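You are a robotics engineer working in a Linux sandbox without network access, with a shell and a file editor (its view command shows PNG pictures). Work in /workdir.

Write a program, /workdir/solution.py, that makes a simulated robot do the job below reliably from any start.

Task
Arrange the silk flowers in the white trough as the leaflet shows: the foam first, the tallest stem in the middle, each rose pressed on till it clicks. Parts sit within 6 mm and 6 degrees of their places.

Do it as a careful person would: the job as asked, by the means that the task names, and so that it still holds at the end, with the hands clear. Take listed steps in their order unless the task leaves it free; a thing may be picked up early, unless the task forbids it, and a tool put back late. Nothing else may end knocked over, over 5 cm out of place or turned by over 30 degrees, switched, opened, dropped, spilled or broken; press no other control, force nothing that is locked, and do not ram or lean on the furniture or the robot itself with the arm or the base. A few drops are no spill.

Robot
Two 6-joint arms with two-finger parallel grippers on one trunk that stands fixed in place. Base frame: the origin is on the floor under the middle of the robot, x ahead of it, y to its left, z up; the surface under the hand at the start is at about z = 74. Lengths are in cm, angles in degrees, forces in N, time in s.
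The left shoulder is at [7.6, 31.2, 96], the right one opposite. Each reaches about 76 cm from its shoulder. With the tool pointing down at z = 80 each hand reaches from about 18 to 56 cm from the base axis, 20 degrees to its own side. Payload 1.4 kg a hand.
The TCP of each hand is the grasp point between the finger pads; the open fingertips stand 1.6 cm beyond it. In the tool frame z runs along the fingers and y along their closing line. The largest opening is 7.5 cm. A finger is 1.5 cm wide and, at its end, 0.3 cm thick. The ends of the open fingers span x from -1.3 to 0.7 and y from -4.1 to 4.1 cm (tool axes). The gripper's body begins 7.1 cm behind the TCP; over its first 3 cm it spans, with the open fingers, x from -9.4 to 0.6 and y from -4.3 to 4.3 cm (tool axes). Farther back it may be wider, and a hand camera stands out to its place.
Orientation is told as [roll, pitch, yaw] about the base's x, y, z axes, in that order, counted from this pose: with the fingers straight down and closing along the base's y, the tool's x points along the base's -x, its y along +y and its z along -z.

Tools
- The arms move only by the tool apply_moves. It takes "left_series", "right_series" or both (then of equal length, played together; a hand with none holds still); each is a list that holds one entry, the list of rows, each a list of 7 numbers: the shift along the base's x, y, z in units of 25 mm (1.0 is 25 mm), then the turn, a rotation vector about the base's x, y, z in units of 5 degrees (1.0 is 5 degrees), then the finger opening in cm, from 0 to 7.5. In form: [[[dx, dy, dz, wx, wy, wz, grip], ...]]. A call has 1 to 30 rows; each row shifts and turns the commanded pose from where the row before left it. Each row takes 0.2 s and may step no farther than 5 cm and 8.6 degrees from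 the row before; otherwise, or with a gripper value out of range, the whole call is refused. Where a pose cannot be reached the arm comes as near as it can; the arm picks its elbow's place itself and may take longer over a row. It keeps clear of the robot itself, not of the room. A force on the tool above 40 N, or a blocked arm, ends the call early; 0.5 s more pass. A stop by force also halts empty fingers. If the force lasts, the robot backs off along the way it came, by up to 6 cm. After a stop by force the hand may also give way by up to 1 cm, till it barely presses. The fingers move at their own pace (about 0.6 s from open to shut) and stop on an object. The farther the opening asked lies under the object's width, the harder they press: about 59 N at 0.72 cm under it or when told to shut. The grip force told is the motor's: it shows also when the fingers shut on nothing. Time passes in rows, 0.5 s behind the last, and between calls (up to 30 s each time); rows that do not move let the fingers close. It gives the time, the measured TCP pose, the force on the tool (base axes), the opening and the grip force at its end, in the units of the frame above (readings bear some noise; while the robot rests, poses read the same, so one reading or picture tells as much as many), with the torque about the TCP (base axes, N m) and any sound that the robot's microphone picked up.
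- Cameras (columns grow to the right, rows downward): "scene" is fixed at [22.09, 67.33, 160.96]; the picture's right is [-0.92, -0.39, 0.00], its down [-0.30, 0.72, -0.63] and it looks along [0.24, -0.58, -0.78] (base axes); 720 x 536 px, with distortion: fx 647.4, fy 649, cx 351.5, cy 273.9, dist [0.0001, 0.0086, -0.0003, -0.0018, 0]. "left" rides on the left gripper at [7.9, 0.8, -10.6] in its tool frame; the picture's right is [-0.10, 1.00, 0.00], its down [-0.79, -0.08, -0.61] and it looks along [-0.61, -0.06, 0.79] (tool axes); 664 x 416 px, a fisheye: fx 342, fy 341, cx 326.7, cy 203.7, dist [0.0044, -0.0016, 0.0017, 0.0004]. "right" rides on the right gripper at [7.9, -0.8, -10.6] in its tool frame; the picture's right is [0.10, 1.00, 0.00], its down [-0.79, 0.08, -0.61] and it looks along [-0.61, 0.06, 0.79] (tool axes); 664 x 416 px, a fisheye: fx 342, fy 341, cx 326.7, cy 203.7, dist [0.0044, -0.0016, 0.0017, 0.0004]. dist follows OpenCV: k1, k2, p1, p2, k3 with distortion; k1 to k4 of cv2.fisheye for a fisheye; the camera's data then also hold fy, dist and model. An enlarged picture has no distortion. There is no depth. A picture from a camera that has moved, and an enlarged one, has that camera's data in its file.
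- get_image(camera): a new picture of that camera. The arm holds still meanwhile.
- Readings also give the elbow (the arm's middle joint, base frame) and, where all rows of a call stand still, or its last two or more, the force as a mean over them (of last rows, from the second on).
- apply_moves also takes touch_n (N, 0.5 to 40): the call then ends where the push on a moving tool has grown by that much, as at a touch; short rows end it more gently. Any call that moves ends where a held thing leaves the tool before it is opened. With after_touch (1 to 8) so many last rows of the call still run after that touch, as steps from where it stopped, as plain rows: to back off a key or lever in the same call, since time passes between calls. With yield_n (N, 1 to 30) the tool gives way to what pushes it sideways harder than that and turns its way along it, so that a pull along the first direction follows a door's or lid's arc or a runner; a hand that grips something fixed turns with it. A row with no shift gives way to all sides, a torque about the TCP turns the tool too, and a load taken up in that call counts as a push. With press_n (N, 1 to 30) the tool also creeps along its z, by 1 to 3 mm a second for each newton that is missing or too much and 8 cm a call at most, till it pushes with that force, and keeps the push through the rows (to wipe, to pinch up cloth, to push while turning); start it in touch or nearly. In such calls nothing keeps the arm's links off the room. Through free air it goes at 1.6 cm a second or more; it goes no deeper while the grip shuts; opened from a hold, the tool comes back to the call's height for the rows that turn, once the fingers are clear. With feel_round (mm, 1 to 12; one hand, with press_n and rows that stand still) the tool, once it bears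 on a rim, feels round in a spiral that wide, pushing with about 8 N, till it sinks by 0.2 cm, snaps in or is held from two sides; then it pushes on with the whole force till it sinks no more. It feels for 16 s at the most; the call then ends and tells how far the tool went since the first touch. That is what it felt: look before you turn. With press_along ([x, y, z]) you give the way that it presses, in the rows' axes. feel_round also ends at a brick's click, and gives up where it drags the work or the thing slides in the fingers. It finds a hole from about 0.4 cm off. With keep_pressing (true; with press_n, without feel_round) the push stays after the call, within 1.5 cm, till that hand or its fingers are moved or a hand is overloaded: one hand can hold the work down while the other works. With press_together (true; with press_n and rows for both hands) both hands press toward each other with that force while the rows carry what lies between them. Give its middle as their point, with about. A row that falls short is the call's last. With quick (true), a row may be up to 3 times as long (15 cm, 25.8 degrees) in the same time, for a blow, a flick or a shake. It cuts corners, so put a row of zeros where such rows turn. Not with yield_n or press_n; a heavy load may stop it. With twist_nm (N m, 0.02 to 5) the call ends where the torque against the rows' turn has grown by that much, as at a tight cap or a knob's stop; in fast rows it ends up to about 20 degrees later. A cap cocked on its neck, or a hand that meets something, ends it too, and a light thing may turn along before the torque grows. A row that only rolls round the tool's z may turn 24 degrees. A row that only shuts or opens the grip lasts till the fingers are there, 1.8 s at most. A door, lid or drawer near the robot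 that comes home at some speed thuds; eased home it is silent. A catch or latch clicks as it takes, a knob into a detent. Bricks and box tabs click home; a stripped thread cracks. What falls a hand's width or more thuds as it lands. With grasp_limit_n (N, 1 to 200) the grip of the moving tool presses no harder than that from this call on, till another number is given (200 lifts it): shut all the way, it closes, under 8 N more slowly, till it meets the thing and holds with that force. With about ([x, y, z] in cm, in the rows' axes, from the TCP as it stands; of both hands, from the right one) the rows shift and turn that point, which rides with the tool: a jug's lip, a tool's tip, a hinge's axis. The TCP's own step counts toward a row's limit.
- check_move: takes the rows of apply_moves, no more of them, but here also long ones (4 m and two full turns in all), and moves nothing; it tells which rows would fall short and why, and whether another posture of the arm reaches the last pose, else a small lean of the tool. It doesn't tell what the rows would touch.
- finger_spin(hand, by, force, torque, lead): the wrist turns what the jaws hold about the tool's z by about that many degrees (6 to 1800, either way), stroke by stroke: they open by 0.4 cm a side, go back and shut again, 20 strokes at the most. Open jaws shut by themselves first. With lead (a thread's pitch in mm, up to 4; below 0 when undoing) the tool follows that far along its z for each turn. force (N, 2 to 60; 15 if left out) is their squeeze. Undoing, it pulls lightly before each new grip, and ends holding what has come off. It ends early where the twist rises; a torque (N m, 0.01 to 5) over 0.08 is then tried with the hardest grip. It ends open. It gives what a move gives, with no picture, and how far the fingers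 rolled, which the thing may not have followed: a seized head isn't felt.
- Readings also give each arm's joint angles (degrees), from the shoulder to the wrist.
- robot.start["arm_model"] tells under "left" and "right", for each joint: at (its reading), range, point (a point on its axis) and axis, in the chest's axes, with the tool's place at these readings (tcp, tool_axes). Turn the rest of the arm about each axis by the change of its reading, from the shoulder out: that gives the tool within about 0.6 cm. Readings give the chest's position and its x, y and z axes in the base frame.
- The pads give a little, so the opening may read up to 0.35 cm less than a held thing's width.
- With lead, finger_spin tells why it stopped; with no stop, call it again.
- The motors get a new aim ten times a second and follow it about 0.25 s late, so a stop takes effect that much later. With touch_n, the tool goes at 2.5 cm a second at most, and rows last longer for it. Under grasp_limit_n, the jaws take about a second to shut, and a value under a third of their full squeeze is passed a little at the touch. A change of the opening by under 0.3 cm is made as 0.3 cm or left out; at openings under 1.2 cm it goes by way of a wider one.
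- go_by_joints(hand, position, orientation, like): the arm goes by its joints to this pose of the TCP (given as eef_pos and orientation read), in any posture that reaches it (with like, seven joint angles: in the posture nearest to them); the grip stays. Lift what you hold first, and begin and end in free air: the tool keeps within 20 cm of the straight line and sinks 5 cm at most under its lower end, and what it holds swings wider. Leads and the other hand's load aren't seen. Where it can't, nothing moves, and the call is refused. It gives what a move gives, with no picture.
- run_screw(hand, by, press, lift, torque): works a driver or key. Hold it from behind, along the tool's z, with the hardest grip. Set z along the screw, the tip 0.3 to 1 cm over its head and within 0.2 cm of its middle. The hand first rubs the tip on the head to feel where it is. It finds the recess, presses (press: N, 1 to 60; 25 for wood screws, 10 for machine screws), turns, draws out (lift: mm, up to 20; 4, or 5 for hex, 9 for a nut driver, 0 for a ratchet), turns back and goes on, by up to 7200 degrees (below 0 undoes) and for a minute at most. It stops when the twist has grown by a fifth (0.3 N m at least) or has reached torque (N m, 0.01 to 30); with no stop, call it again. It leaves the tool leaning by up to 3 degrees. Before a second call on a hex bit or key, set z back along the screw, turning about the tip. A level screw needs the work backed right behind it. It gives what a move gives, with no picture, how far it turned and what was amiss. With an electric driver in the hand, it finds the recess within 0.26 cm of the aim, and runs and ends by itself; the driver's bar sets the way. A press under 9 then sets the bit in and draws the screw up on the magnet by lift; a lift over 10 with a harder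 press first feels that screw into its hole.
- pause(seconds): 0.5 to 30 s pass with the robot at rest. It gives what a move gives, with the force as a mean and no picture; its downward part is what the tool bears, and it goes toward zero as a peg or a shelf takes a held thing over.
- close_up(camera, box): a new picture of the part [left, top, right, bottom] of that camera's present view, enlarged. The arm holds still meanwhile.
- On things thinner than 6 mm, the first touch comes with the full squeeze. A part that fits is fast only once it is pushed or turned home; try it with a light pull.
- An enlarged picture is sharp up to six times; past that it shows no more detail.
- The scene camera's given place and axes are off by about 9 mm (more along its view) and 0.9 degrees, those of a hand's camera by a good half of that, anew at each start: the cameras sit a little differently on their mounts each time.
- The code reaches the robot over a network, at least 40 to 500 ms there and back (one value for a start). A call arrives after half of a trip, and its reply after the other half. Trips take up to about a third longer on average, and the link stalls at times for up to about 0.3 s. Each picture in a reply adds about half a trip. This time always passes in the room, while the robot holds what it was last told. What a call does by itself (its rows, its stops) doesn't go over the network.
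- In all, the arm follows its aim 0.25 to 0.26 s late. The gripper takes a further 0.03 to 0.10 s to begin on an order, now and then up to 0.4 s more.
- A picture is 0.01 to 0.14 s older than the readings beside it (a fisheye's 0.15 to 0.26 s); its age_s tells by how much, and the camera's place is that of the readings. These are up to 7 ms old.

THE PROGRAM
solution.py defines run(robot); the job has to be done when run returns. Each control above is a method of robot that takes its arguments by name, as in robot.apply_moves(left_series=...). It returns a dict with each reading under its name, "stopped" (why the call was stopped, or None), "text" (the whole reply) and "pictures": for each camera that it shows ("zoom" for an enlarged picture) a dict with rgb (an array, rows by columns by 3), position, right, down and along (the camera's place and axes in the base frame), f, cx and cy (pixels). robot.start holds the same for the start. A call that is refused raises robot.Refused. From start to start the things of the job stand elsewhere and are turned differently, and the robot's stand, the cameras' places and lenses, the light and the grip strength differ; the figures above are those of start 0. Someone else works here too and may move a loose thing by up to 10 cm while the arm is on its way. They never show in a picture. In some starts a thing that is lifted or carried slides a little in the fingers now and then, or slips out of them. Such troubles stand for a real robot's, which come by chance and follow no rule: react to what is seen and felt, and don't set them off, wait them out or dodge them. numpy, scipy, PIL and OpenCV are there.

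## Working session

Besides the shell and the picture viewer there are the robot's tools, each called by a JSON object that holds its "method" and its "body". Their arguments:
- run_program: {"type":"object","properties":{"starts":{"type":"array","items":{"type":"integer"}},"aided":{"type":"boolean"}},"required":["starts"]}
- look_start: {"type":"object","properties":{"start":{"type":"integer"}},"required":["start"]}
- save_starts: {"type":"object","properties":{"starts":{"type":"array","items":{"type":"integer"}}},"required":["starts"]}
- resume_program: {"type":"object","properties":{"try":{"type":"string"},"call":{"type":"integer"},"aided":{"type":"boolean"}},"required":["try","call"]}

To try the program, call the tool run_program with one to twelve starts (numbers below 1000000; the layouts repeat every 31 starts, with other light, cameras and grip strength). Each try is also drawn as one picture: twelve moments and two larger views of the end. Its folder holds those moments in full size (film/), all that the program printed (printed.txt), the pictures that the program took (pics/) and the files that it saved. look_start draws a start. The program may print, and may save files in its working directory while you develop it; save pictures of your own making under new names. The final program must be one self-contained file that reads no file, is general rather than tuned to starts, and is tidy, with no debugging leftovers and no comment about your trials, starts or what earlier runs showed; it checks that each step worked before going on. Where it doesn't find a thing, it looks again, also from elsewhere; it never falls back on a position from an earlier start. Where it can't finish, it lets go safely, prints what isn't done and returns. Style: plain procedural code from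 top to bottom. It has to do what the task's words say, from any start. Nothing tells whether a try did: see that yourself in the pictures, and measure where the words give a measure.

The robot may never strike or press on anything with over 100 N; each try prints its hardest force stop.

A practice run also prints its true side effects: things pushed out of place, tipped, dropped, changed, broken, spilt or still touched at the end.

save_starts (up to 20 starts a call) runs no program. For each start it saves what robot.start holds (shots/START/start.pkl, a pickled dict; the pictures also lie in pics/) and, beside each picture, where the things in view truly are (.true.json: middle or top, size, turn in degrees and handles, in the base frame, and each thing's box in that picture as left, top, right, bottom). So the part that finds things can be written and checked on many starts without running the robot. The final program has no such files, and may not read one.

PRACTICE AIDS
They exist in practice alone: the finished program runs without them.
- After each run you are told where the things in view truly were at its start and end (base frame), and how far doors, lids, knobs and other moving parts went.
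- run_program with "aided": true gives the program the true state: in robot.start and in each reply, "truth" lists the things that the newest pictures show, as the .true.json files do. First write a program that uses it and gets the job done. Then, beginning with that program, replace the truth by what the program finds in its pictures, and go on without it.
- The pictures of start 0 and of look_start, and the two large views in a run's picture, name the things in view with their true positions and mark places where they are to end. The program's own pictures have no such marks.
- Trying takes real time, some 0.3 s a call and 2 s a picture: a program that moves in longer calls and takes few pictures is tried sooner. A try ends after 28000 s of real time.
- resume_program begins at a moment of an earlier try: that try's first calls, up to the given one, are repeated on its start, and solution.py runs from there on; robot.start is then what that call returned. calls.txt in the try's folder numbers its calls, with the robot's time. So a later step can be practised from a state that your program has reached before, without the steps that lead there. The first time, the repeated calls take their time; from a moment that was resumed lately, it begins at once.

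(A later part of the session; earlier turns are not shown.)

```bash
cd /workdir; for r in 032_start3 032_start7 032_start8 032_start9 031_start6; do echo == $r; grep -E 'in foam|heard|^lower' runs/$r/log.txt | awk '/^lower/{l=$2" "$3; for(i=1;i<=NF;i++) if($i=="F") f=$(i+3)} /in foam/{print "  low",l,"Fz",f,$0} /heard/{h=h" "$3":"$NF} END{print h}' | cut -c1-110; grep pressed runs/$r/log.txt | awk '{for(i=1;i<=NF;i++) if($i=="F") printf "%s %s; ",$3,$(i+3)} END{print ""}'; done
```

```text
== 032_start3
  low -0.14 0.29 Fz 0.3] in foam [-0.05 -0.03  2.99] lean [0.2 0.1] yaw 59.7
  low -0.21 0.19 Fz 1.5] in foam [ 4.59 -0.01  2.96] lean [ 0.9 -0.8] yaw 111.4
  low 0.08 0.02 Fz 1.7] in foam [-4.56  0.01  3.02] lean [ 1.2 -0.8] yaw 65.1
  low -0.13 0.36 Fz 1.3] in foam [ 9.12 -0.02  2.95] lean [-1.   2.1] yaw 100.7
  low -0.02 0.00 Fz 0.1] in foam [-9.2   0.05  3.03] lean [ 1.8 -1.3] yaw 6.6
  low -0.16 0.28 Fz -1.3] in foam [13.3  -0.08  3.07] lean [-0.  -0.4] yaw 27.5
  low 0.08 0.25 Fz -1.0] in foam [-13.31  -0.05   3.07] lean [0.  0.2] yaw 143.6
 408:'snap' 483:'snap' 537:'snap' 600:'snap' 657:'snap'
8 10.73]; 9 6.62]; 11 10.4]; 13 12.75]; 9 9.43]; 
== 032_start7
  low -0.16 0.17 Fz -0.1] in foam [-0.05  0.02  2.99] lean [-0.6  0.2] yaw 64.8
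  low -0.01 0.45 Fz 0.9] in foam [ 4.58 -0.01  2.93] lean [1. 1.] yaw 108.7
  low -0.18 0.00 Fz 1.4] in foam [-4.59 -0.    3.  ] lean [ 0.7 -0.7] yaw 69.0
  low 0.03 0.68 Fz 0.7] in foam [ 9.23 -0.04  2.98] lean [ 0.3 -0.3] yaw 104.6
  low -0.11 0.02 Fz 0.6] in foam [-9.29  0.04  3.04] lean [0.4 0.6] yaw 16.7
  low -0.07 0.26 Fz -0.5] in foam [13.29 -0.09  3.07] lean [-0.2  0. ] yaw 30.1
  low -0.18 0.00 Fz -0.1] in foam [-13.29  -0.07   3.07] lean [ 0.3 -0.1] yaw 146.2
 449:'snap' 510:'snap' 572:'snap' 635:'snap' 692:'snap'
8 6.29]; 12 5.96]; 13 10.99]; 12 6.01]; 8 6.39]; 
== 032_start8
  low 0.09 0.18 Fz -0.9] in foam [-0.02  0.02  3.  ] lean [ 1.3 -0.7] yaw 59.7
  low -0.02 0.53 Fz 0.1] in foam [4.63 0.03 2.94] lean [-0.4  0. ] yaw 104.8
  low -0.05 0.40 Fz 0.2] in foam [-4.59  0.01  3.02] lean [0.5 0.1] yaw 64.2
  low -0.12 0.00 Fz -0.4] in foam [ 9.2  -0.05  2.94] lean [0.4 1.2] yaw 100.9
  low -0.20 0.03 Fz 0.2] in foam [-9.24 -0.03  2.93] lean [-1.5  1.4] yaw 68.9
  low 0.08 0.52 Fz 0.2] in foam [13.27 -0.03  3.07] lean [-0.2 -0.2] yaw 27.7
  low -0.11 0.29 Fz 0.7] in foam [-13.08   0.08   3.24] lean [ 0.1 -0.3] yaw 144.0
 430:'snap' 488:'snap' 548:'snap' 605:'snap' 660:'snap'
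7 5.71]; 11 7.96]; 12 12.11]; 11 9.47]; 9 8.84]; 
== 032_start9
  low 0.07 0.47 Fz 0.1] in foam [-0.04 -0.04  2.97] lean [-1.7  1.6] yaw 59.7
  low -0.15 0.00 Fz 0.5] in foam [4.66 0.03 2.94] lean [1.7 0. ] yaw 104.8
  low -0.01 0.38 Fz 1.2] in foam [-4.66 -0.03  2.97] lean [-1.5  1.8] yaw 64.5
  low 0.02 0.08 Fz 0.1] in foam [ 9.23 -0.03  2.98] lean [ 0.2 -0.6] yaw 107.4
  low 0.04 0.06 Fz 0.8] in foam [-9.24 -0.03  2.94] lean [-1.4  1.5] yaw 69.9
  low 0.00 0.15 Fz 0.2] in foam [13.2   0.04  3.07] lean [ 0.2 -0.4] yaw 34.3
  low 0.02 0.05 Fz 0.3] in foam [-13.16  -0.     2.62] lean [-0.1 -0.6] yaw 144.0
 421:'snap' 480:'snap' 536:'snap' 616:'snap' 685:'snap'
9 10.73]; 12 8.69]; 12 10.66]; 31 16.71]; 8 9.38]; 
== 031_start6
  low -0.06 0.37 Fz -0.2] in foam [-0.07 -0.01  3.  ] lean [0.2 0.2] yaw 61.7
  low 0.03 0.54 Fz 1.5] in foam [4.63 0.05 2.94] lean [ 2.  -1.2] yaw 99.6
  low -0.07 0.03 Fz 0.0] in foam [-4.63  0.04  2.92] lean [0.1 0.3] yaw 66.7
  low 0.00 0.64 Fz 0.7] in foam [ 9.15 -0.01  2.93] lean [0.5 0.1] yaw 96.0
  low -0.05 0.06 Fz 0.9] in foam [-9.21  0.08  2.93] lean [1.9 0.4] yaw 72.6
  low -0.24 0.58 Fz -0.4] in foam [13.22 -0.05  3.38] lean [0.8 1. ] yaw 36.6
 419:'snap' 483:'snap' 536:'snap' 588:'snap' 653:'snap'
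11 8.88]; 14 7.67]; 9 5.73]; 8 5.04]; 13 9.62]; 
```

```bash
cd /workdir; ls; ls src dev; wc -l src/*.py; cat dev/build.py; cat dev/x2.py
```

```text
dev
pics
runs
shots
solution.py
src
start0
tmp
dev:
__pycache__
base.py
bench.py
build.py
ed.py
hooks.py
kin.py
models.py
refit.py
sv.py
vis.py
why.py
x1.py
x2.py
x3.py
x4.py
x5.py

src:
a_head.py
b_shapes.py
c_vision.py
d_motion.py
e_world.py
f_look.py
g_steps.py
h_run.py
   71 src/a_head.py
  105 src/b_shapes.py
  282 src/c_vision.py
  148 src/d_motion.py
  125 src/e_world.py
  174 src/f_look.py
  306 src/g_steps.py
   89 src/h_run.py
 1300 total
import glob,sys
src=''.join(open(f).read() for f in sorted(glob.glob('/workdir/src/[a-z]_*.py')))
if len(sys.argv)>1:
    src+='\n\n'+open('/workdir/dev/hooks.py').read()
    if sys.argv[1]!='-': src+='\n\n'+open(sys.argv[1]).read().replace("exec(open('/workdir/dev/x2.py').read())",open('/workdir/dev/x2.py').read())
open('/workdir/solution.py','w').write(src.rstrip()+'\n')
_run=run;_attempt=attempt;_plan=plan;_K=[0];_S=[None]
def plan(L,R,*made): _S[0]=made;return _plan(L,R,*made)
def attempt(hands,step,*a):
    if len(hands)>1: checkpoint(str(_K[0]),hands[0],_S[0]);print('== step',step.__name__,[getattr(x,'name',x) for x in a]);_K[0]+=1
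    return _attempt(hands,step,*a)
def run(robot): _run(Counted(robot))
def resume(robot,run,k,stop=99):
    L,R,made=restore(run,str(k),robot);_K[0]=k
    for step in plan(L,R,*made)[k:stop]:
        if not attempt((L,R),*step[1:]): break
```

```bash
cd /workdir; cat src/a_head.py src/b_shapes.py src/c_vision.py
```

```text
"""Arrange the silk flowers in the trough as the leaflet shows. Lengths are in cm."""
import heapq
from types import SimpleNamespace

import cv2
import numpy as np
from scipy.spatial import ConvexHull
from scipy.spatial.transform import Rotation

UP = np.array([0.0, 0.0, 1.0])
TABLE = 74.0
RANDOM = np.random.default_rng(0)


# ---------------------------------------------------------------- poses (4 x 4 matrices)

def unit(v):
    return v / (np.linalg.norm(v, axis=-1, keepdims=True) + 1e-12)


def frame(position=(0, 0, 0), rotation=np.eye(3)):
    pose = np.eye(4)
    pose[:3, :3], pose[:3, 3] = rotation, position
    return pose


def turn(degrees):
    """The rotation matrix of a rotation vector."""
    return Rotation.from_rotvec(np.asarray(degrees, float), degrees=True).as_matrix()


def turn_of(rotation):
    return Rotation.from_matrix(rotation[:3, :3]).as_rotvec(degrees=True)


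def turn_about(point, degrees):
    rotation = turn(degrees)
    return frame(point - rotation @ point, rotation)


def turn_between(a, b):
    """The shortest rotation vector that takes direction a to direction b."""
    axis = np.cross(a, b)
    return unit(axis) * np.degrees(np.arctan2(np.linalg.norm(axis), a @ b))


def inverse(pose):
    return frame(-pose[:3, 3] @ pose[:3, :3], pose[:3, :3].T)


def apply(pose, points):
    return np.asarray(points, float) @ pose[:3, :3].T + pose[:3, 3]


def on_table(x, y, yaw):
    return frame((x, y, TABLE), turn((0, 0, yaw)))


def heading(v):
    return np.degrees(np.arctan2(v[1], v[0]))


def towards(azimuth):
    return np.array([np.cos(np.radians(azimuth)), np.sin(np.radians(azimuth)), 0.0])


def tool_pose(position, azimuth, tilt):
    """The tool with its fingers swung up by tilt from straight down, towards azimuth."""
    return frame(position, turn((0, 0, azimuth)) @ turn((0, -tilt, 0)) @ np.diag([-1.0, 1.0, -1.0]))


# ---------------------------------------------------------------- shapes (lists of convex pieces)

def piece(points, colour=None):
    """A convex piece. One with a colour is sought in pictures; any other only hides things and is in the way."""
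    points = np.asarray(points, float)
    hull = ConvexHull(points)
    edges = np.array([(*np.delete(corners, k), face, other)
                      for face, (corners, others) in enumerate(zip(hull.simplices, hull.neighbors))
                      for k, other in enumerate(others) if face < other])
    return SimpleNamespace(points=points, planes=hull.equations, edges=edges, colour=colour, sought=bool(colour))


def placed(pose, shape, plain=False):
    """The shape moved to a pose; a plain one is not sought."""
    moved = []
    for p in shape:
        normals = p.planes[:, :3] @ pose[:3, :3].T
        planes = np.c_[normals, p.planes[:, 3] - normals @ pose[:3, 3]]
        moved.append(SimpleNamespace(points=apply(pose, p.points), planes=planes, edges=p.edges,
                                     colour=p.colour, sought=p.sought and not plain))
    return moved


def corners(shape, pose):
    return apply(pose, np.vstack([p.points for p in shape]))


def lathe(profile, colour=None, at=(0, 0), sides=20):
    """A round piece from (radius, height) pairs."""
    angles = np.arange(sides) * 2 * np.pi / sides
    return piece([(at[0] + r * np.cos(a), at[1] + r * np.sin(a), z) for r, z in profile for a in angles], colour)


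def slab(length, width, low, high, corner, colour=None, bevel=0.0):
    """An upright box with rounded corners and bevelled rims."""
    arc = np.radians([0, 30, 60, 90])
    levels = [(bevel, low), (0, low + bevel), (0, high - bevel), (bevel, high)]
    return piece([(sx * (length / 2 - corner + (corner - inset) * np.cos(a)),
                   sy * (width / 2 - corner + (corner - inset) * np.sin(a)), z)
                  for inset, z in levels for sx in (-1, 1) for sy in (-1, 1) for a in arc], colour)


def box(xs, ys, zs, colour=None):
    return piece([(x, y, z) for x in xs for y in ys for z in zs], colour)


def stem_shape(length):
    """A stem from its foot up: shaft, knob and pin."""
    return [lathe([(0.2, 0), (0.29, 0.2), (0.29, length - 2.8)], "stem"),
            lathe([(0.29, length - 2.9), (0.63, length - 2.1), (0.63, length - 0.9)], "green"),
            lathe([(0.25, length - 0.9), (0.25, length)], sides=6)]


def rose_shape(colour):
    """A rose from its foot up: socket, sepals and bloom."""
    return [lathe([(0.58, 0), (0.625, 0.05), (0.625, 1.2)], "green"),
            lathe([(0.7, 0.95), (1.7, 1.2), (1.7, 1.8)], sides=10),
            lathe([(1.0, 1.7), (1.9, 2.9), (1.8, 3.3), (0.6, 4.0)], colour, sides=10)]


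def gripper_shape(opening):
    """The hand in its tool frame, a little larger than it is."""
    shape = [box((-9.4, 0.9), (-5, 5), (-10, -6.5)), box((-8, -0.5), (-3.5, 3.5), (-26, -10)),
             box((-1, 9.3), (-2.2, 2.2), (-13, -9.3))]
    root = [(0.7, -1, 0.9), (-3, -1, 0.7)]
    for side in (-1, 1):
        for corners in (root + [(0.7, 1.75, 0.35), (-0.6, 1.75, 0.35)],
                        root + [(0.7, -7, 3.6), (-9.4, -7, 3.6), (-9.4, -5.3, 2)]):
            shape.append(piece([(x, side * (opening / 2 + y), z) for x, z, thick in corners for y in (-0.05, thick)]))
    return shape


def fingertips_shape(opening):
    """The exact ends of the fingers in the tool frame; a plain block hides their cut."""
    corners = [(0.6, 1.6, 0.27), (-0.47, 1.6, 0.27), (0.6, -0.9, 0.72), (-2.67, -0.9, 0.45)]
    shape = []
    for side in (-1, 1):
        shape.append(piece([(x, side * (opening / 2 + y), z) for x, z, thick in corners for y in (0, thick)], "dark"))
        shape.append(box((-6, 0.9), (side * (opening / 2 - 1), side * (opening / 2 + 2)), (-4, -0.7)))
    return shape


SOCKET = rose_shape(None)

FOAM_WIDTH, FOAM_HEIGHT, DEPTH = 5.4, 6.62, 3.55
HOLES = (-13.2, -9.2, -4.6, 0.0, 4.6, 9.2, 13.2)
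FOAM = [slab(29.2, FOAM_WIDTH, 0, FOAM_HEIGHT, 0.4, "foam")] + [
    lathe([(0.825, FOAM_HEIGHT), (0.825, FOAM_HEIGHT + 0.02)], "white", (x, 0), 12) for x in HOLES]

RIM, FLOOR = 5.7, 0.67
TROUGH = [slab(30.8, 7.0, 0, RIM, 0.8, "white", 0.29)] + [
    box((-14.6, 14.6), (side * 3.5, side * 3.52), (z - 0.11, z + 0.11), "stripe") for side in (-1, 1) for z in (1.27, 4.48)]

SPRIG_LENGTH = 12.9
LEAVES = lathe([(0.6, 6.4), (2.0, 7.0), (1.7, 9.5), (0.9, SPRIG_LENGTH)], "foam", sides=8)
SPRIG = [lathe([(0.2, 0), (0.265, 0.2), (0.265, 7.0)], "stem")] + placed(np.eye(4), [LEAVES], plain=True)

SEAT = 1.3
TUBES = ((7.5, 4.5), (0, 4.5), (-7.5, 4.5), (3.75, -0.5), (-3.75, -0.5), (7.5, -5.5), (-7.5, -5.5))
STEM_STAND = [slab(20, 15.6, 0, 1.2, 0.2, "wood", 0.13)] + [lathe([(1.05, 1.2), (1.05, 4.15)], "wood", at) for at in TUBES]

CUPS = ((-3.5, -3.5), (3.5, -3.5), (-7, 4), (0, 4), (7, 4))
ROSE_STAND = [slab(20, 14, 0, 1.2, 0.2, "wood", 0.13)] + [lathe([(1.28, 1.2), (1.28, 2.1)], "wood", at) for at in CUPS]


# ---------------------------------------------------------------- pictures

def project(view, points):
    """Pixel places of points; points behind the camera land far outside the picture."""
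    x, y, z = np.moveaxis((points - view.pose[:3, 3]) @ view.pose[:3, :3], -1, 0)
    k = view.dist
    if view.model == "fisheye":
        r = np.hypot(x, y) + 1e-9
        t = np.arctan2(r, z)
        t2 = t * t
        scale = t * (1 + t2 * (k[0] + t2 * (k[1] + t2 * (k[2] + t2 * k[3])))) / r
    else:
        scale = 1 / np.maximum(z, 1e-3)
        if k is not None:
            r2 = np.minimum((x * x + y * y) * scale * scale, 1.0)
            scale = scale * (1 + r2 * (k[0] + r2 * k[1]))
    return np.stack([view.cx + view.f * x * scale, view.cy + view.fy * y * scale], -1)


def in_picture(view, pixels, margin=1):
    height, width = view.rgb.shape[:2]
    return np.all((pixels >= margin) & (pixels <= (width - 1 - margin, height - 1 - margin)), -1)


def sample(image, pixels):
    return cv2.remap(image, pixels.astype(np.float32), None, cv2.INTER_LINEAR, borderMode=cv2.BORDER_REPLICATE)


def likeness(rgb, colour):
    """How well white-balanced pixels match a named colour, from 0 to 1."""
    def above(value, limit, softness):
        return np.clip(0.5 + (value - limit) / (2 * softness), 0, 1)

    logs = np.log(rgb + 4)
    red, yellow, light = logs[..., 0] - logs[..., 1], logs[..., 1] - logs[..., 2], logs[..., 1]
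    green = above(-red, 0.13, 0.08)
    if colour == "green":
        return green * above(yellow, 0.05, 0.1)
    if colour == "foam":
        return green * above(yellow, 0.05, 0.1) * above(-yellow, -0.62, 0.1)
    if colour == "stem":
        return green * above(yellow, 0.56, 0.12)
    if colour == "white":
        return above(-np.abs(red - 0.04), -0.15, 0.07) * above(-np.abs(yellow - 0.03), -0.24, 0.07) * above(light, 3.8, 0.3)
    if colour == "wood":
        return above(red, 0.04, 0.06) * above(yellow - red + 0.07 * (light - 4.4), 0.075, 0.075) * above(yellow, 0.2, 0.08)
    if colour == "stripe":
        return above(cv2.morphologyEx(light, cv2.MORPH_BLACKHAT, np.ones((1, 13))), 0.14, 0.08)
    if colour == "blue":
        return above(-yellow, 0.25, 0.12)
    if colour == "pink":
        return above(red - yellow, 0.5, 0.2)
    return above(-light, -4.1, 0.6)


def first_hit(shape, eye, points):
    """On the line from eye through each point: how far (cm) beyond the point a piece is first met, and its index."""
    distance, sights = np.linalg.norm(points - eye, axis=1), unit(points - eye)
    depth, which = np.full(len(points), np.inf), np.full(len(points), -1)
    for k, p in enumerate(shape):
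        middle = p.points.mean(0)
        spread = np.sum((p.points - middle) ** 2, 1).max()
        near = np.flatnonzero(np.sum((middle - eye) ** 2) - (sights @ (middle - eye)) ** 2 < spread)
        if len(near):
            gap, rate = -(p.planes[:, :3] @ eye + p.planes[:, 3]), sights[near] @ p.planes[:, :3].T
            t = gap / np.where(np.abs(rate) < 1e-12, 1e-12, rate)
            enter = np.where(rate < 0, t, 0).max(1)
            hit = (enter > 0) & (enter < np.minimum(np.where(rate >= 0, t, np.inf).min(1), depth[near]))
            depth[near[hit]], which[near[hit]] = enter[hit], k
    return depth - distance, which


def blocked(shape, eye, points, slack=0.15):
    """Which points lie behind a piece of the shape, seen from eye."""
    return first_hit(shape, eye, points)[0] < -slack


def outline(shape, eye, pitch):
    """Points about pitch radians apart on the sought pieces' outlines as seen from eye, each with
    its outward direction, its piece's index and its share of a full step."""
    rows = []
    for index, p in enumerate(shape):
        if not p.sought:
            continue
        front = p.planes[:, :3] @ eye + p.planes[:, 3] > 0
        edges = p.edges[front[p.edges[:, 2]] != front[p.edges[:, 3]]]
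        a, b = p.points[edges[:, 0]], p.points[edges[:, 1]]
        normal = np.cross(unit(a - eye), unit(b - eye))
        steps = np.linalg.norm(normal, axis=1) / pitch
        outward = unit(normal) * np.sign(normal @ (eye - p.points.mean(0)))[:, None]
        counts = np.ceil(steps).astype(int)
        edge = np.repeat(np.arange(len(edges)), counts)
        along = (np.arange(len(edge)) - (np.cumsum(counts) - counts)[edge] + 0.5) / counts[edge]
        rows.append(np.c_[a[edge] + (b - a)[edge] * along[:, None], outward[edge],
                          np.full(len(edge), index), steps[edge] / counts[edge]])
    rows = np.vstack(rows)
    return rows[:, :3], rows[:, 3:6], rows[:, 6].astype(int), rows[:, 7]


def open_outline(view, shape):
    """The points of a placed shape's outline that nothing hides and that stand out from what is behind
    them, each with its outward direction, colour, share of a full step and the size of a pixel there."""
    eye = view.pose[:3, 3]
    points, outward, index, share = outline(shape, eye, 7 / view.f)
    pixel = np.linalg.norm(points - eye, axis=1) / view.f
    scene = shape + view.cover
    colours = np.array([p.colour or "none" for p in scene] + ["none"])
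    kinds, sought = np.where(colours == "stem", "green", colours), np.array([p.sought for p in scene] + [True])
    depth, behind = first_hit(scene, eye, points + outward * pixel[:, None] * 2)
    keep = (kinds[behind] != kinds[index]) & (depth > np.where(sought[behind], -0.6, 0.3))
    keep &= (kinds[index] != "stripe") | (view.model != "fisheye")
    keep[keep] = ~blocked(scene, eye, points[keep] + outward[keep] * 0.001)
    colours = np.where((kinds[index] == "green") & (kinds[behind] == "foam"), "stem", colours[index])
    return [a[keep] for a in (points, outward, colours, share, pixel)]


def find_edges(view, shape, span):
    """Looks up to span pixels to both sides of a placed shape's outline for the edge of its colour."""
    eye = view.pose[:3, 3]
    rim = open_outline(view, shape)
    points, outward, colours, share, pixel = (a[in_picture(view, project(view, rim[0]), 4)] for a in rim)
    shift, clear = np.zeros(len(points)), np.zeros(len(points))
    if len(points):
        width = int(np.clip(span // 3, 3, 6))
        offsets = np.arange(-span - width, span + width + 1.0)
        across = points[:, None] + outward[:, None] * (pixel[:, None] * offsets)[..., None]
        along = np.cross(outward, unit(points - eye))[:, None] * pixel[:, None, None]
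        rgb = np.mean([sample(view.rgb, project(view, across + k * along)) for k in (-1.5, 0, 1.5)], 0)
        match = np.zeros(rgb.shape[:2])
        for colour in set(colours):
            match[colours == colour] = likeness(rgb[colours == colour], colour)
        sums = np.cumsum(match, 1) / width
        step = 2 * sums[:, width:-width] - sums[:, :-2 * width] - sums[:, 2 * width:]
        best = np.argmax(step * (1 - 0.4 * (offsets[width:-width] / span) ** 2), 1)
        row = np.arange(len(points))
        clear = np.clip((step[row, best] - 0.25) / 0.3, 0, 1)
        near = np.clip(best[:, None] + width + np.arange(-2, 4), 0, len(offsets) - 1)
        ramp = rgb[row[:, None], near]
        change = np.maximum(np.einsum("nkc,nc->nk", np.diff(ramp, axis=1), ramp[:, -1] - ramp[:, 0]), 0) ** 2 + 1e-9
        shift = offsets[best + width] + 0.5 + change @ np.arange(-2, 3) / change.sum(1)
    return SimpleNamespace(points=points, outward=outward, share=share, pixel=pixel, shift=shift, clear=clear)


def quality_of(edges):
    """The share of an outline that lies on edges: the mean of that overall and of that in the worst direction."""
    found = edges.share * edges.clear * (np.abs(edges.shift) < 3)
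    spread = [(edges.outward.T * weights) @ edges.outward + 1.5 * np.eye(3) for weights in (edges.share, found)]
    overall = found.sum() / max(edges.share.sum(), 10)
    return (overall + min(overall, np.linalg.eigvals(np.linalg.solve(*spread)).real.min())) / 2


def fit(views, shape, pose, slack, spans=(24, 16, 10, 6, 5, 5), pivot=(0, 0, 0)):
    """Moves a shape until its outline lies on the edges in the views. slack tells how far the pose may
    be off along (cm) and about (degrees) its own axes. Gives the pose and its quality in the
    worst view."""
    stiffness = np.diag(1 / np.r_[slack[:3], np.radians(slack[3:])] ** 2)
    total = np.zeros(6)
    for span in spans:
        found = [find_edges(view, placed(pose, shape), span) for view in views]
        centre, axes = apply(pose, pivot), pose[:3, :3]
        rows = np.vstack([np.c_[e.outward @ axes, np.cross(e.points - centre, e.outward) @ axes] / e.pixel[:, None]
                          for e in found])
        shift = np.concatenate([e.shift for e in found])
        trust = np.concatenate([e.share * e.clear for e in found])
        move = np.zeros(6)
        for scale in span * np.array([1, 0.6, 0.4, 0.3, 0.3, 0.3]):
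            weight = trust / (1 + ((shift - rows @ move) / scale) ** 2) ** 2 / (2 * scale) ** 2
            move = np.linalg.solve(rows.T * weight @ rows + stiffness, rows.T * weight @ shift - stiffness @ total)
        total += move
        pose = frame(axes @ move[:3]) @ turn_about(centre, axes @ np.degrees(move[3:])) @ pose
    return pose, min(map(quality_of, found))


def sweep(views, shape, pose, slack, count):
    """Poses, shifted by about slack along their own axes, at which the outline of a shape lies best on
    edges of its colours; each of them well apart from the others in the views."""
    draws = RANDOM.normal(size=(12000, 3)) * 1.3
    shifts = draws * slack[:3] @ pose[:3, :3].T
    scores, moves = -0.01 * np.sum(draws ** 2, 1), []
    for view in views:
        points, outward, colours, share, pixel = open_outline(view, placed(pose, shape))
        near = in_picture(view, project(view, points), -100)
        if not near.any():
            return []
        middle = points[near].mean(0)
        moves.append(project(view, middle + shifts) - project(view, middle))
        weights = share / np.sqrt((outward @ outward.T) ** 8 @ share + 3)
        for colour in set(colours[near]) - {"stripe"}:
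            match = cv2.GaussianBlur(likeness(view.rgb, colour), (0, 0), 2.5)
            mine = near & (colours == colour)
            for side in (-1, 1):
                pixels = project(view, points[mine] + side * 4 * pixel[mine, None] * outward[mine]) + moves[-1][:, None]
                scores -= side * sample(match, pixels) @ weights[mine] / weights[near].sum()
    moves, poses = np.hstack(moves), []
    for _ in range(count):
        best = scores.argmax()
        poses.append(frame(shifts[best]) @ pose)
        scores[np.linalg.norm(moves - moves[best], axis=1) < 12] = -np.inf
    return poses


def best_fit(views, shape, pose, slack, enough=0.85, pivot=(0, 0, 0), tries=5):
    """Like fit, but while the quality is not enough it tries again from farther out and from the best
    shifted poses. Of two fits that are about as good it takes the one nearer to the given pose."""
    def merit(result):
        return result[1] - 0.015 * np.sum(((apply(inverse(pose) @ result[0], pivot) - pivot) / slack[:3]) ** 2)

    best = fit(views, shape, pose, slack, pivot=pivot)
    if merit(best) < enough:
        best = max(best, fit(views, shape, pose, slack, (60, 40, 24, 16, 10, 6, 5, 5), pivot), key=merit)
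    if merit(best) < enough and tries:
        centre = frame(apply(pose, pivot) - apply(best[0], pivot)) @ best[0] if best[1] > 0.3 else pose
        for start in sweep(views, shape, centre, slack, tries):
            best = max(best, fit(views, shape, start, slack, (16, 10, 6, 5, 5), pivot), key=merit)
            if merit(best) >= enough:
                break
    return best


def probes(shape, eye):
    """Points of a shape that should show a colour (weight above 0) or should not (below 0)."""
    distance = np.linalg.norm(eye)
    rim, outward, index, share = outline(shape, eye, 1.5 / distance)
    middles = np.array([p.points.mean(0) for p in shape])[index]
    colours = np.array([shape[i].colour for i in index])
    chosen = RANDOM.random(len(rim)) < share + 0.1
    rim, outward, index, middles, colours = (a[chosen] for a in (rim, outward, index, middles, colours))
    inner = rim - outward * np.minimum(np.sum((rim - middles) * outward, 1), RANDOM.uniform(0.4, 2, len(rim)))[:, None]
    outer = rim + outward * RANDOM.uniform(0.5, 2, (len(rim), 1))
    groups = []
    for colour in sorted(set(colours) - {"stripe"}):
        mine = colours == colour
        others = [p for p in shape if p.colour != colour or not p.sought]
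        inside = inner[mine][~blocked(others, eye, rim[mine] - 0.3 * outward[mine], 0.5)]
        outside = outer[mine][first_hit([p for p in shape if p.colour == colour], eye, outer[mine])[1] < 0]
        groups.append((colour, np.r_[inside, outside], np.r_[np.ones(len(inside)), -np.ones(len(outside))]))
    return groups


def search(view, shape, guess, reach, swing, lean=3.0):
    """The pose at which an upright shape best matches the colours in the view, within reach (cm) and
    swing (degrees) of the guess; lean is how far (degrees) the camera may be askew."""
    eye = view.pose[:3, 3]
    distance = np.linalg.norm(guess[:3, 3] - eye)
    maps = {p.colour: likeness(view.rgb, p.colour) for p in shape if p.sought}

    def score(poses, groups, blur):
        total = 0
        for colour, points, weights in groups:
            if len(points):
                pixels = project(view, points @ poses[:, :3, :3].transpose(0, 2, 1) + poses[:, None, :3, 3])
                total = total + np.where(in_picture(view, pixels), sample(blur[colour], pixels), 0.5 + 0.25 * weights) @ weights
        return total / sum((weights > 0).sum() for _, _, weights in groups)

    def blurred(cm):
        return {colour: cv2.GaussianBlur(m, (0, 0), cm * view.f / distance) for colour, m in maps.items()}

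    coarse, fine = blurred(0.7), blurred(0.25)
    grid = np.arange(-reach, reach + 0.1, 1.5)
    shifts = np.array([frame((x, y, 0)) for x in grid for y in grid])
    starts = []
    for yaw in np.arange(-swing, swing + 0.1, 7.5):
        pose = guess @ frame(rotation=turn((0, 0, yaw)))
        values = score(shifts @ pose, probes(shape, apply(inverse(pose), eye)), coarse)
        starts.append((values.max(), shifts[values.argmax()] @ pose))
    results = []
    for _, pose in sorted(starts, key=lambda s: -s[0])[:3]:
        groups = probes(shape, apply(inverse(pose), eye))
        mean, spread = np.zeros(6), np.diag([0.8, 0.8, 0.4 * lean, lean, lean, 4.0]) ** 2
        for k in range(10):
            tries = RANDOM.multivariate_normal(mean, spread, 300)
            poses = np.tile(pose, (len(tries), 1, 1))
            poses[:, :3, :3] = turn(tries[:, 3:]) @ pose[:3, :3]
            poses[:, :3, 3] += tries[:, :3] * (1, 1, 0) + tries[:, 2:3] * unit(eye - pose[:3, 3])
            values = score(poses, groups, coarse if k < 3 else fine) - 0.004 * np.sum(tries[:, 3:5] ** 2, 1) / lean ** 2
            elite = tries[np.argsort(-values)[:30]]
            mean, spread = elite.mean(0), 0.8 * np.cov(elite.T) + 0.3 * spread
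        results.append((values.max(), poses[values.argmax()]))
    value, pose = max(results, key=lambda r: r[0])
    return pose, value
```

```bash
cd /workdir; cat src/d_motion.py src/e_world.py
```

```text
# ---------------------------------------------------------------- the arms

class Trouble(Exception):
    """A step did not work."""


def read_pose(reading, name):
    rotation = Rotation.from_euler("xyz", reading[name + "_orientation"], degrees=True).as_matrix()
    return frame(reading[name + "_eef_pos"], rotation @ np.diag([-1.0, 1.0, -1.0]))


def camera_pose(picture):
    axes = np.array([picture["right"], picture["down"], picture["along"]]).T
    return frame(picture["position"], Rotation.from_matrix(axes).as_matrix())


def make_hand(robot, name, things):
    """A hand's state. offset and askew take its read pose to its true one; mount is its camera in the tool frame."""
    picture = robot.start["pictures"][name]
    read = read_pose(robot.start, name)
    grey = np.median(picture["rgb"][-20:-4, 230:430].reshape(-1, 3), 0)
    mount = inverse(read) @ camera_pose(picture)
    return SimpleNamespace(robot=robot, name=name, side=1 if name == "left" else -1, reply=robot.start, read=read,
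                           base=np.array(robot.start["arm_model"][name]["point"][0]) * (1, 1, 0),
                           grip=7.5, width=robot.start[name + "_width"], offset=np.zeros(3), askew=np.eye(3),
                           told_mount=mount, mount=mount, white=np.float32(grey / grey[1]), lens=picture,
                           errors=[], things=things, other=None)


def tool(hand):
    return frame(hand.read[:3, 3] + hand.offset, hand.read[:3, :3] @ hand.askew)


def correct(hand, pose):
    """Takes note of where the tool truly is."""
    hand.offset, hand.askew = pose[:3, 3] - hand.read[:3, 3], hand.read[:3, :3].T @ pose[:3, :3]
    hand.errors.append((pose, hand.offset, hand.askew))


def recall(hand, goal):
    """Takes on the errors that the arm last showed in the posture nearest to a pose."""
    def unlike(k):
        pose = hand.errors[k][0]
        return np.linalg.norm(pose[:3, 3] - goal[:3, 3]) + np.linalg.norm(turn_of(goal @ inverse(pose))) / 3 - 0.1 * k

    if hand.errors:
        _, hand.offset, hand.askew = hand.errors[min(range(len(hand.errors)), key=unlike)]


def outward(hand, point):
    """The azimuth from the arm's base to a point."""
    return heading(point - hand.base)


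def reach_margin(hand, pose):
    """About how many degrees the nearest joint keeps from its end of travel at a tool pose."""
    wrist = apply(pose, (-4.4, 0, -16.6))
    plane = turn((0, 0, outward(hand, wrist)))
    axes, (radial, _, height) = plane.T @ pose[:3, :3], (wrist - hand.base) @ plane
    yaw, pitch = np.arcsin(np.clip(axes[1, 2], -1, 1)), np.arctan2(-axes[2, 2], axes[0, 2])
    roll = np.arctan2(-axes[1, 0], axes[1, 1])
    ahead, above = radial - 2 - 7.4 * np.cos(pitch), height - 96 + 7.4 * np.sin(pitch)
    span, upper, fore = np.hypot(ahead, above), 26.4, 25.2
    if span >= upper + fore:
        return 10 * (upper + fore - span) - 25
    bend = np.degrees(np.arccos((span ** 2 - upper ** 2 - fore ** 2) / (2 * upper * fore)))
    shoulder = np.degrees(np.arctan2(ahead, above) - np.arccos((span ** 2 + upper ** 2 - fore ** 2) / (2 * span * upper)))
    elbow = bend + 13.8
    wrist_pitch = np.degrees(pitch) + 90 - shoulder - elbow
    return min(bend - 25, 172 - elbow, shoulder + 85, 86 - abs(wrist_pitch), 80 - np.degrees(abs(yaw)),
               115 - np.degrees(abs(roll)))


def note(hand, reply):
    for h in (hand, hand.other):
        h.reply, h.read, h.width = reply, read_pose(reply, h.name), reply[h.name + "_width"]


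def series(hand, rows):
    """Rows of shift (cm) and turn (degrees) in the robot's units."""
    return {hand.name + "_series": [[[*map(float, row / (2.5, 2.5, 2.5, 5, 5, 5)), float(hand.grip)] for row in rows]]}


def objection(hand, *poses):
    """Why the arm cannot go by way of the poses (its limits, the other arm); None if it can."""
    rows = [between(a, b) for a, b in zip((tool(hand), *poses), poses)]
    text = hand.robot.check_move(**series(hand, rows))["text"]
    return text if "fall short" in text else None


def play(hand, rows, **options):
    """Plays rows of shift and turn. Tells why the arm stopped early, if it did."""
    for k in range(0, len(rows), 30):
        note(hand, hand.robot.apply_moves(**series(hand, rows[k:k + 30]), **options))
        if hand.reply["stopped"]:
            return hand.reply["stopped"]
    return None


def between(start, end):
    """The shift and turn from one pose to another."""
    return np.r_[end[:3, 3] - start[:3, 3], turn_of(end @ inverse(start))]


def rows_of(step, pace):
    """Rows that make a shift and turn, pace cm at a time."""
    count = int(max(np.linalg.norm(step[:3]) / pace, np.linalg.norm(step[3:]) / min(2.5 * pace, 8)) + 1)
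    return [step / count] * count


def move(hand, *poses, pace=3.0):
    """Moves through free air by way of the poses."""
    rows, start = [], tool(hand)
    for pose in poses:
        rows += rows_of(between(start, pose), pace)
        start = pose
    stopped = play(hand, rows + [np.zeros(6)])
    if stopped:
        raise Trouble(f"the {hand.name} hand was stopped on its way ({stopped})")


def settle(hand, pose, within=0.08, pivot=(0, 0, 0)):
    """Works off what the soft joints fall short of a pose, as measured at a point of the tool frame."""
    for _ in range(6):
        now = tool(hand)
        if np.linalg.norm(apply(pose, pivot) - apply(now, pivot)) < within and np.linalg.norm(turn_of(pose @ inverse(now))) < 0.8:
            break
        move(hand, pose, pace=1.0)


def open_to(hand, opening):
    hand.grip = opening
    play(hand, [np.zeros(6)] * 3)


def shut(hand, force):
    hand.grip = 0
    for _ in range(5):
        before = hand.width
        play(hand, [np.zeros(6)] * 4, grasp_limit_n=force)
        if abs(hand.width - before) < 0.05:
            break


def raised(pose, cm):
    return frame(UP * cm) @ pose


# ---------------------------------------------------------------- the things and the room between them

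def cloud_of(shape, pitch):
    """Points about pitch cm apart on the edges of a shape."""
    ends = np.vstack([p.points[p.edges[:, :2]] for p in shape])
    cloud = np.vstack([np.linspace(a, b, int(np.linalg.norm(b - a) / pitch) + 2) for a, b in ends])
    return cloud[np.unique(np.round(cloud * 1.5 / pitch), axis=0, return_index=True)[1]]


def make_thing(name, shape, local, on=None, grip=0.0, width=0.0):
    """A thing at the pose local on another thing, in a hand, or (on is None) in the base frame.
    grip is the height at which it is held, width what the fingers then read."""
    return SimpleNamespace(name=name, shape=shape, cloud=cloud_of(shape, 0.6), local=local, on=on, doubt=None,
                           grip=grip, width=width)


def where(thing):
    if thing is None:
        return np.eye(4)
    return tool(thing) if hasattr(thing, "robot") else where(thing.on) @ thing.local


def attach(thing, on, pose):
    thing.on, thing.local = on, inverse(where(on)) @ pose


def rides_on(thing, carrier):
    return thing is carrier or (getattr(thing, "on", None) is not None and rides_on(thing.on, carrier))


def held(thing):
    return hasattr(thing.on, "robot")


def whole(thing, things):
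    """A thing's shape with all that rides on it, which only hides parts of it."""
    shape = list(thing.shape)
    for part in things:
        if part.on is thing:
            shape += placed(part.local, whole(part, things), plain=True)
    return shape


def arm_shape(hand):
    """The hand with its wrist and forearm, where they are."""
    wrist, elbow = apply(tool(hand), (-4.4, 0, -16.6)), np.array(hand.reply[hand.name + "_elbow"])
    ball = 5.0 * unit(np.array([(x, y, z) for x in (-1, 0, 1) for y in (-1, 0, 1) for z in (-1, 0, 1) if x or y or z]))
    return placed(tool(hand), gripper_shape(hand.width)) + [piece(np.r_[wrist + ball, elbow + ball])]


def obstacles(hand, *ignored):
    """Points on everything that a hand has to keep clear of."""
    clouds = [apply(where(t), t.cloud) for t in hand.things
              if not any(rides_on(t, carrier) for carrier in (hand, *ignored))]
    return np.vstack(clouds + [cloud_of(arm_shape(hand.other), 1.5)])


def clearance(shape, pose, points):
    """How far a shape at a pose keeps from the points and the table, at least."""
    points = apply(inverse(pose), points)
    least = min(5.0, corners(shape, pose)[:, 2].min() - TABLE)
    for p in shape:
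        near = points[np.all((points > p.points.min(0) - least) & (points < p.points.max(0) + least), 1)]
        if len(near):
            least = min(least, (near @ p.planes[:, :3].T + p.planes[:, 3]).max(1).min())
    return least


def loaded(hand):
    """The hand's shape with what it holds."""
    return gripper_shape(hand.width) + [p for t in hand.things if t.on is hand for p in placed(t.local, t.shape)]


def path(start, end):
    poses = [start]
    for row in rows_of(between(start, end), 2.0):
        poses.append(frame(poses[-1][:3, 3] + row[:3], turn(row[3:]) @ poses[-1][:3, :3]))
    return poses


def route_to(hand, goal):
    """Two poses by way of which the hand gets to a goal, over or round whatever stands in between; or None."""
    start, body, points = tool(hand), loaded(hand), obstacles(hand)
    wanted = min(3.0, clearance(body, start, points) - 0.2, clearance(body, goal, points) - 0.2)

    def routes():
        tight = []
        for rise, back in ((0, 0), (3, 0), (0, 6), (6, 0), (6, 6), (10, 0), (10, 8), (15, 0), (15, 8), (20, 0), (20, 10), (26, 6)):
            height = min(start[2, 3], goal[2, 3]) + rise
            a, b = (frame(-back * towards(outward(hand, p[:3, 3]))) @ raised(p, max(0, height - p[2, 3])) for p in (start, goal))
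            across = path(a, b)
            ends = min(clearance(body, p, points) for p in path(start, a) + path(b, goal)) - wanted
            middle = min(clearance(body, p, points) for p in across) - 2.5
            merit = min(ends, middle, min(reach_margin(hand, p) for p in across) / 10)
            if merit >= 0:
                yield a, b
            elif merit > -2:
                tight.append((merit, a, b))
        print('   tight routes', [float(round(t[0], 1)) for t in tight])
        yield from (route[1:] for route in sorted(tight, key=lambda route: -route[0]))

    for route in routes():
        why = objection(hand, *route, goal)
        if why is None:
            return route
        if "no clear posture" in why:
            break
    return None


def travel(hand, goal, route=None):
    """Moves to a pose in free air."""
    route = route or route_to(hand, goal)
    if route is None:
        raise Trouble(f"the {hand.name} hand finds no free way")
    first = route[0] @ inverse(tool(hand))
    recall(hand, goal)
    move(hand, first @ tool(hand), route[1], goal)
    short = np.linalg.norm(tool(hand)[:3, 3] - goal[:3, 3])
    if short > 4:
        raise Trouble(f"the {hand.name} hand does not get to where it should")
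    if short > 1.2:
        move(hand, goal)
```

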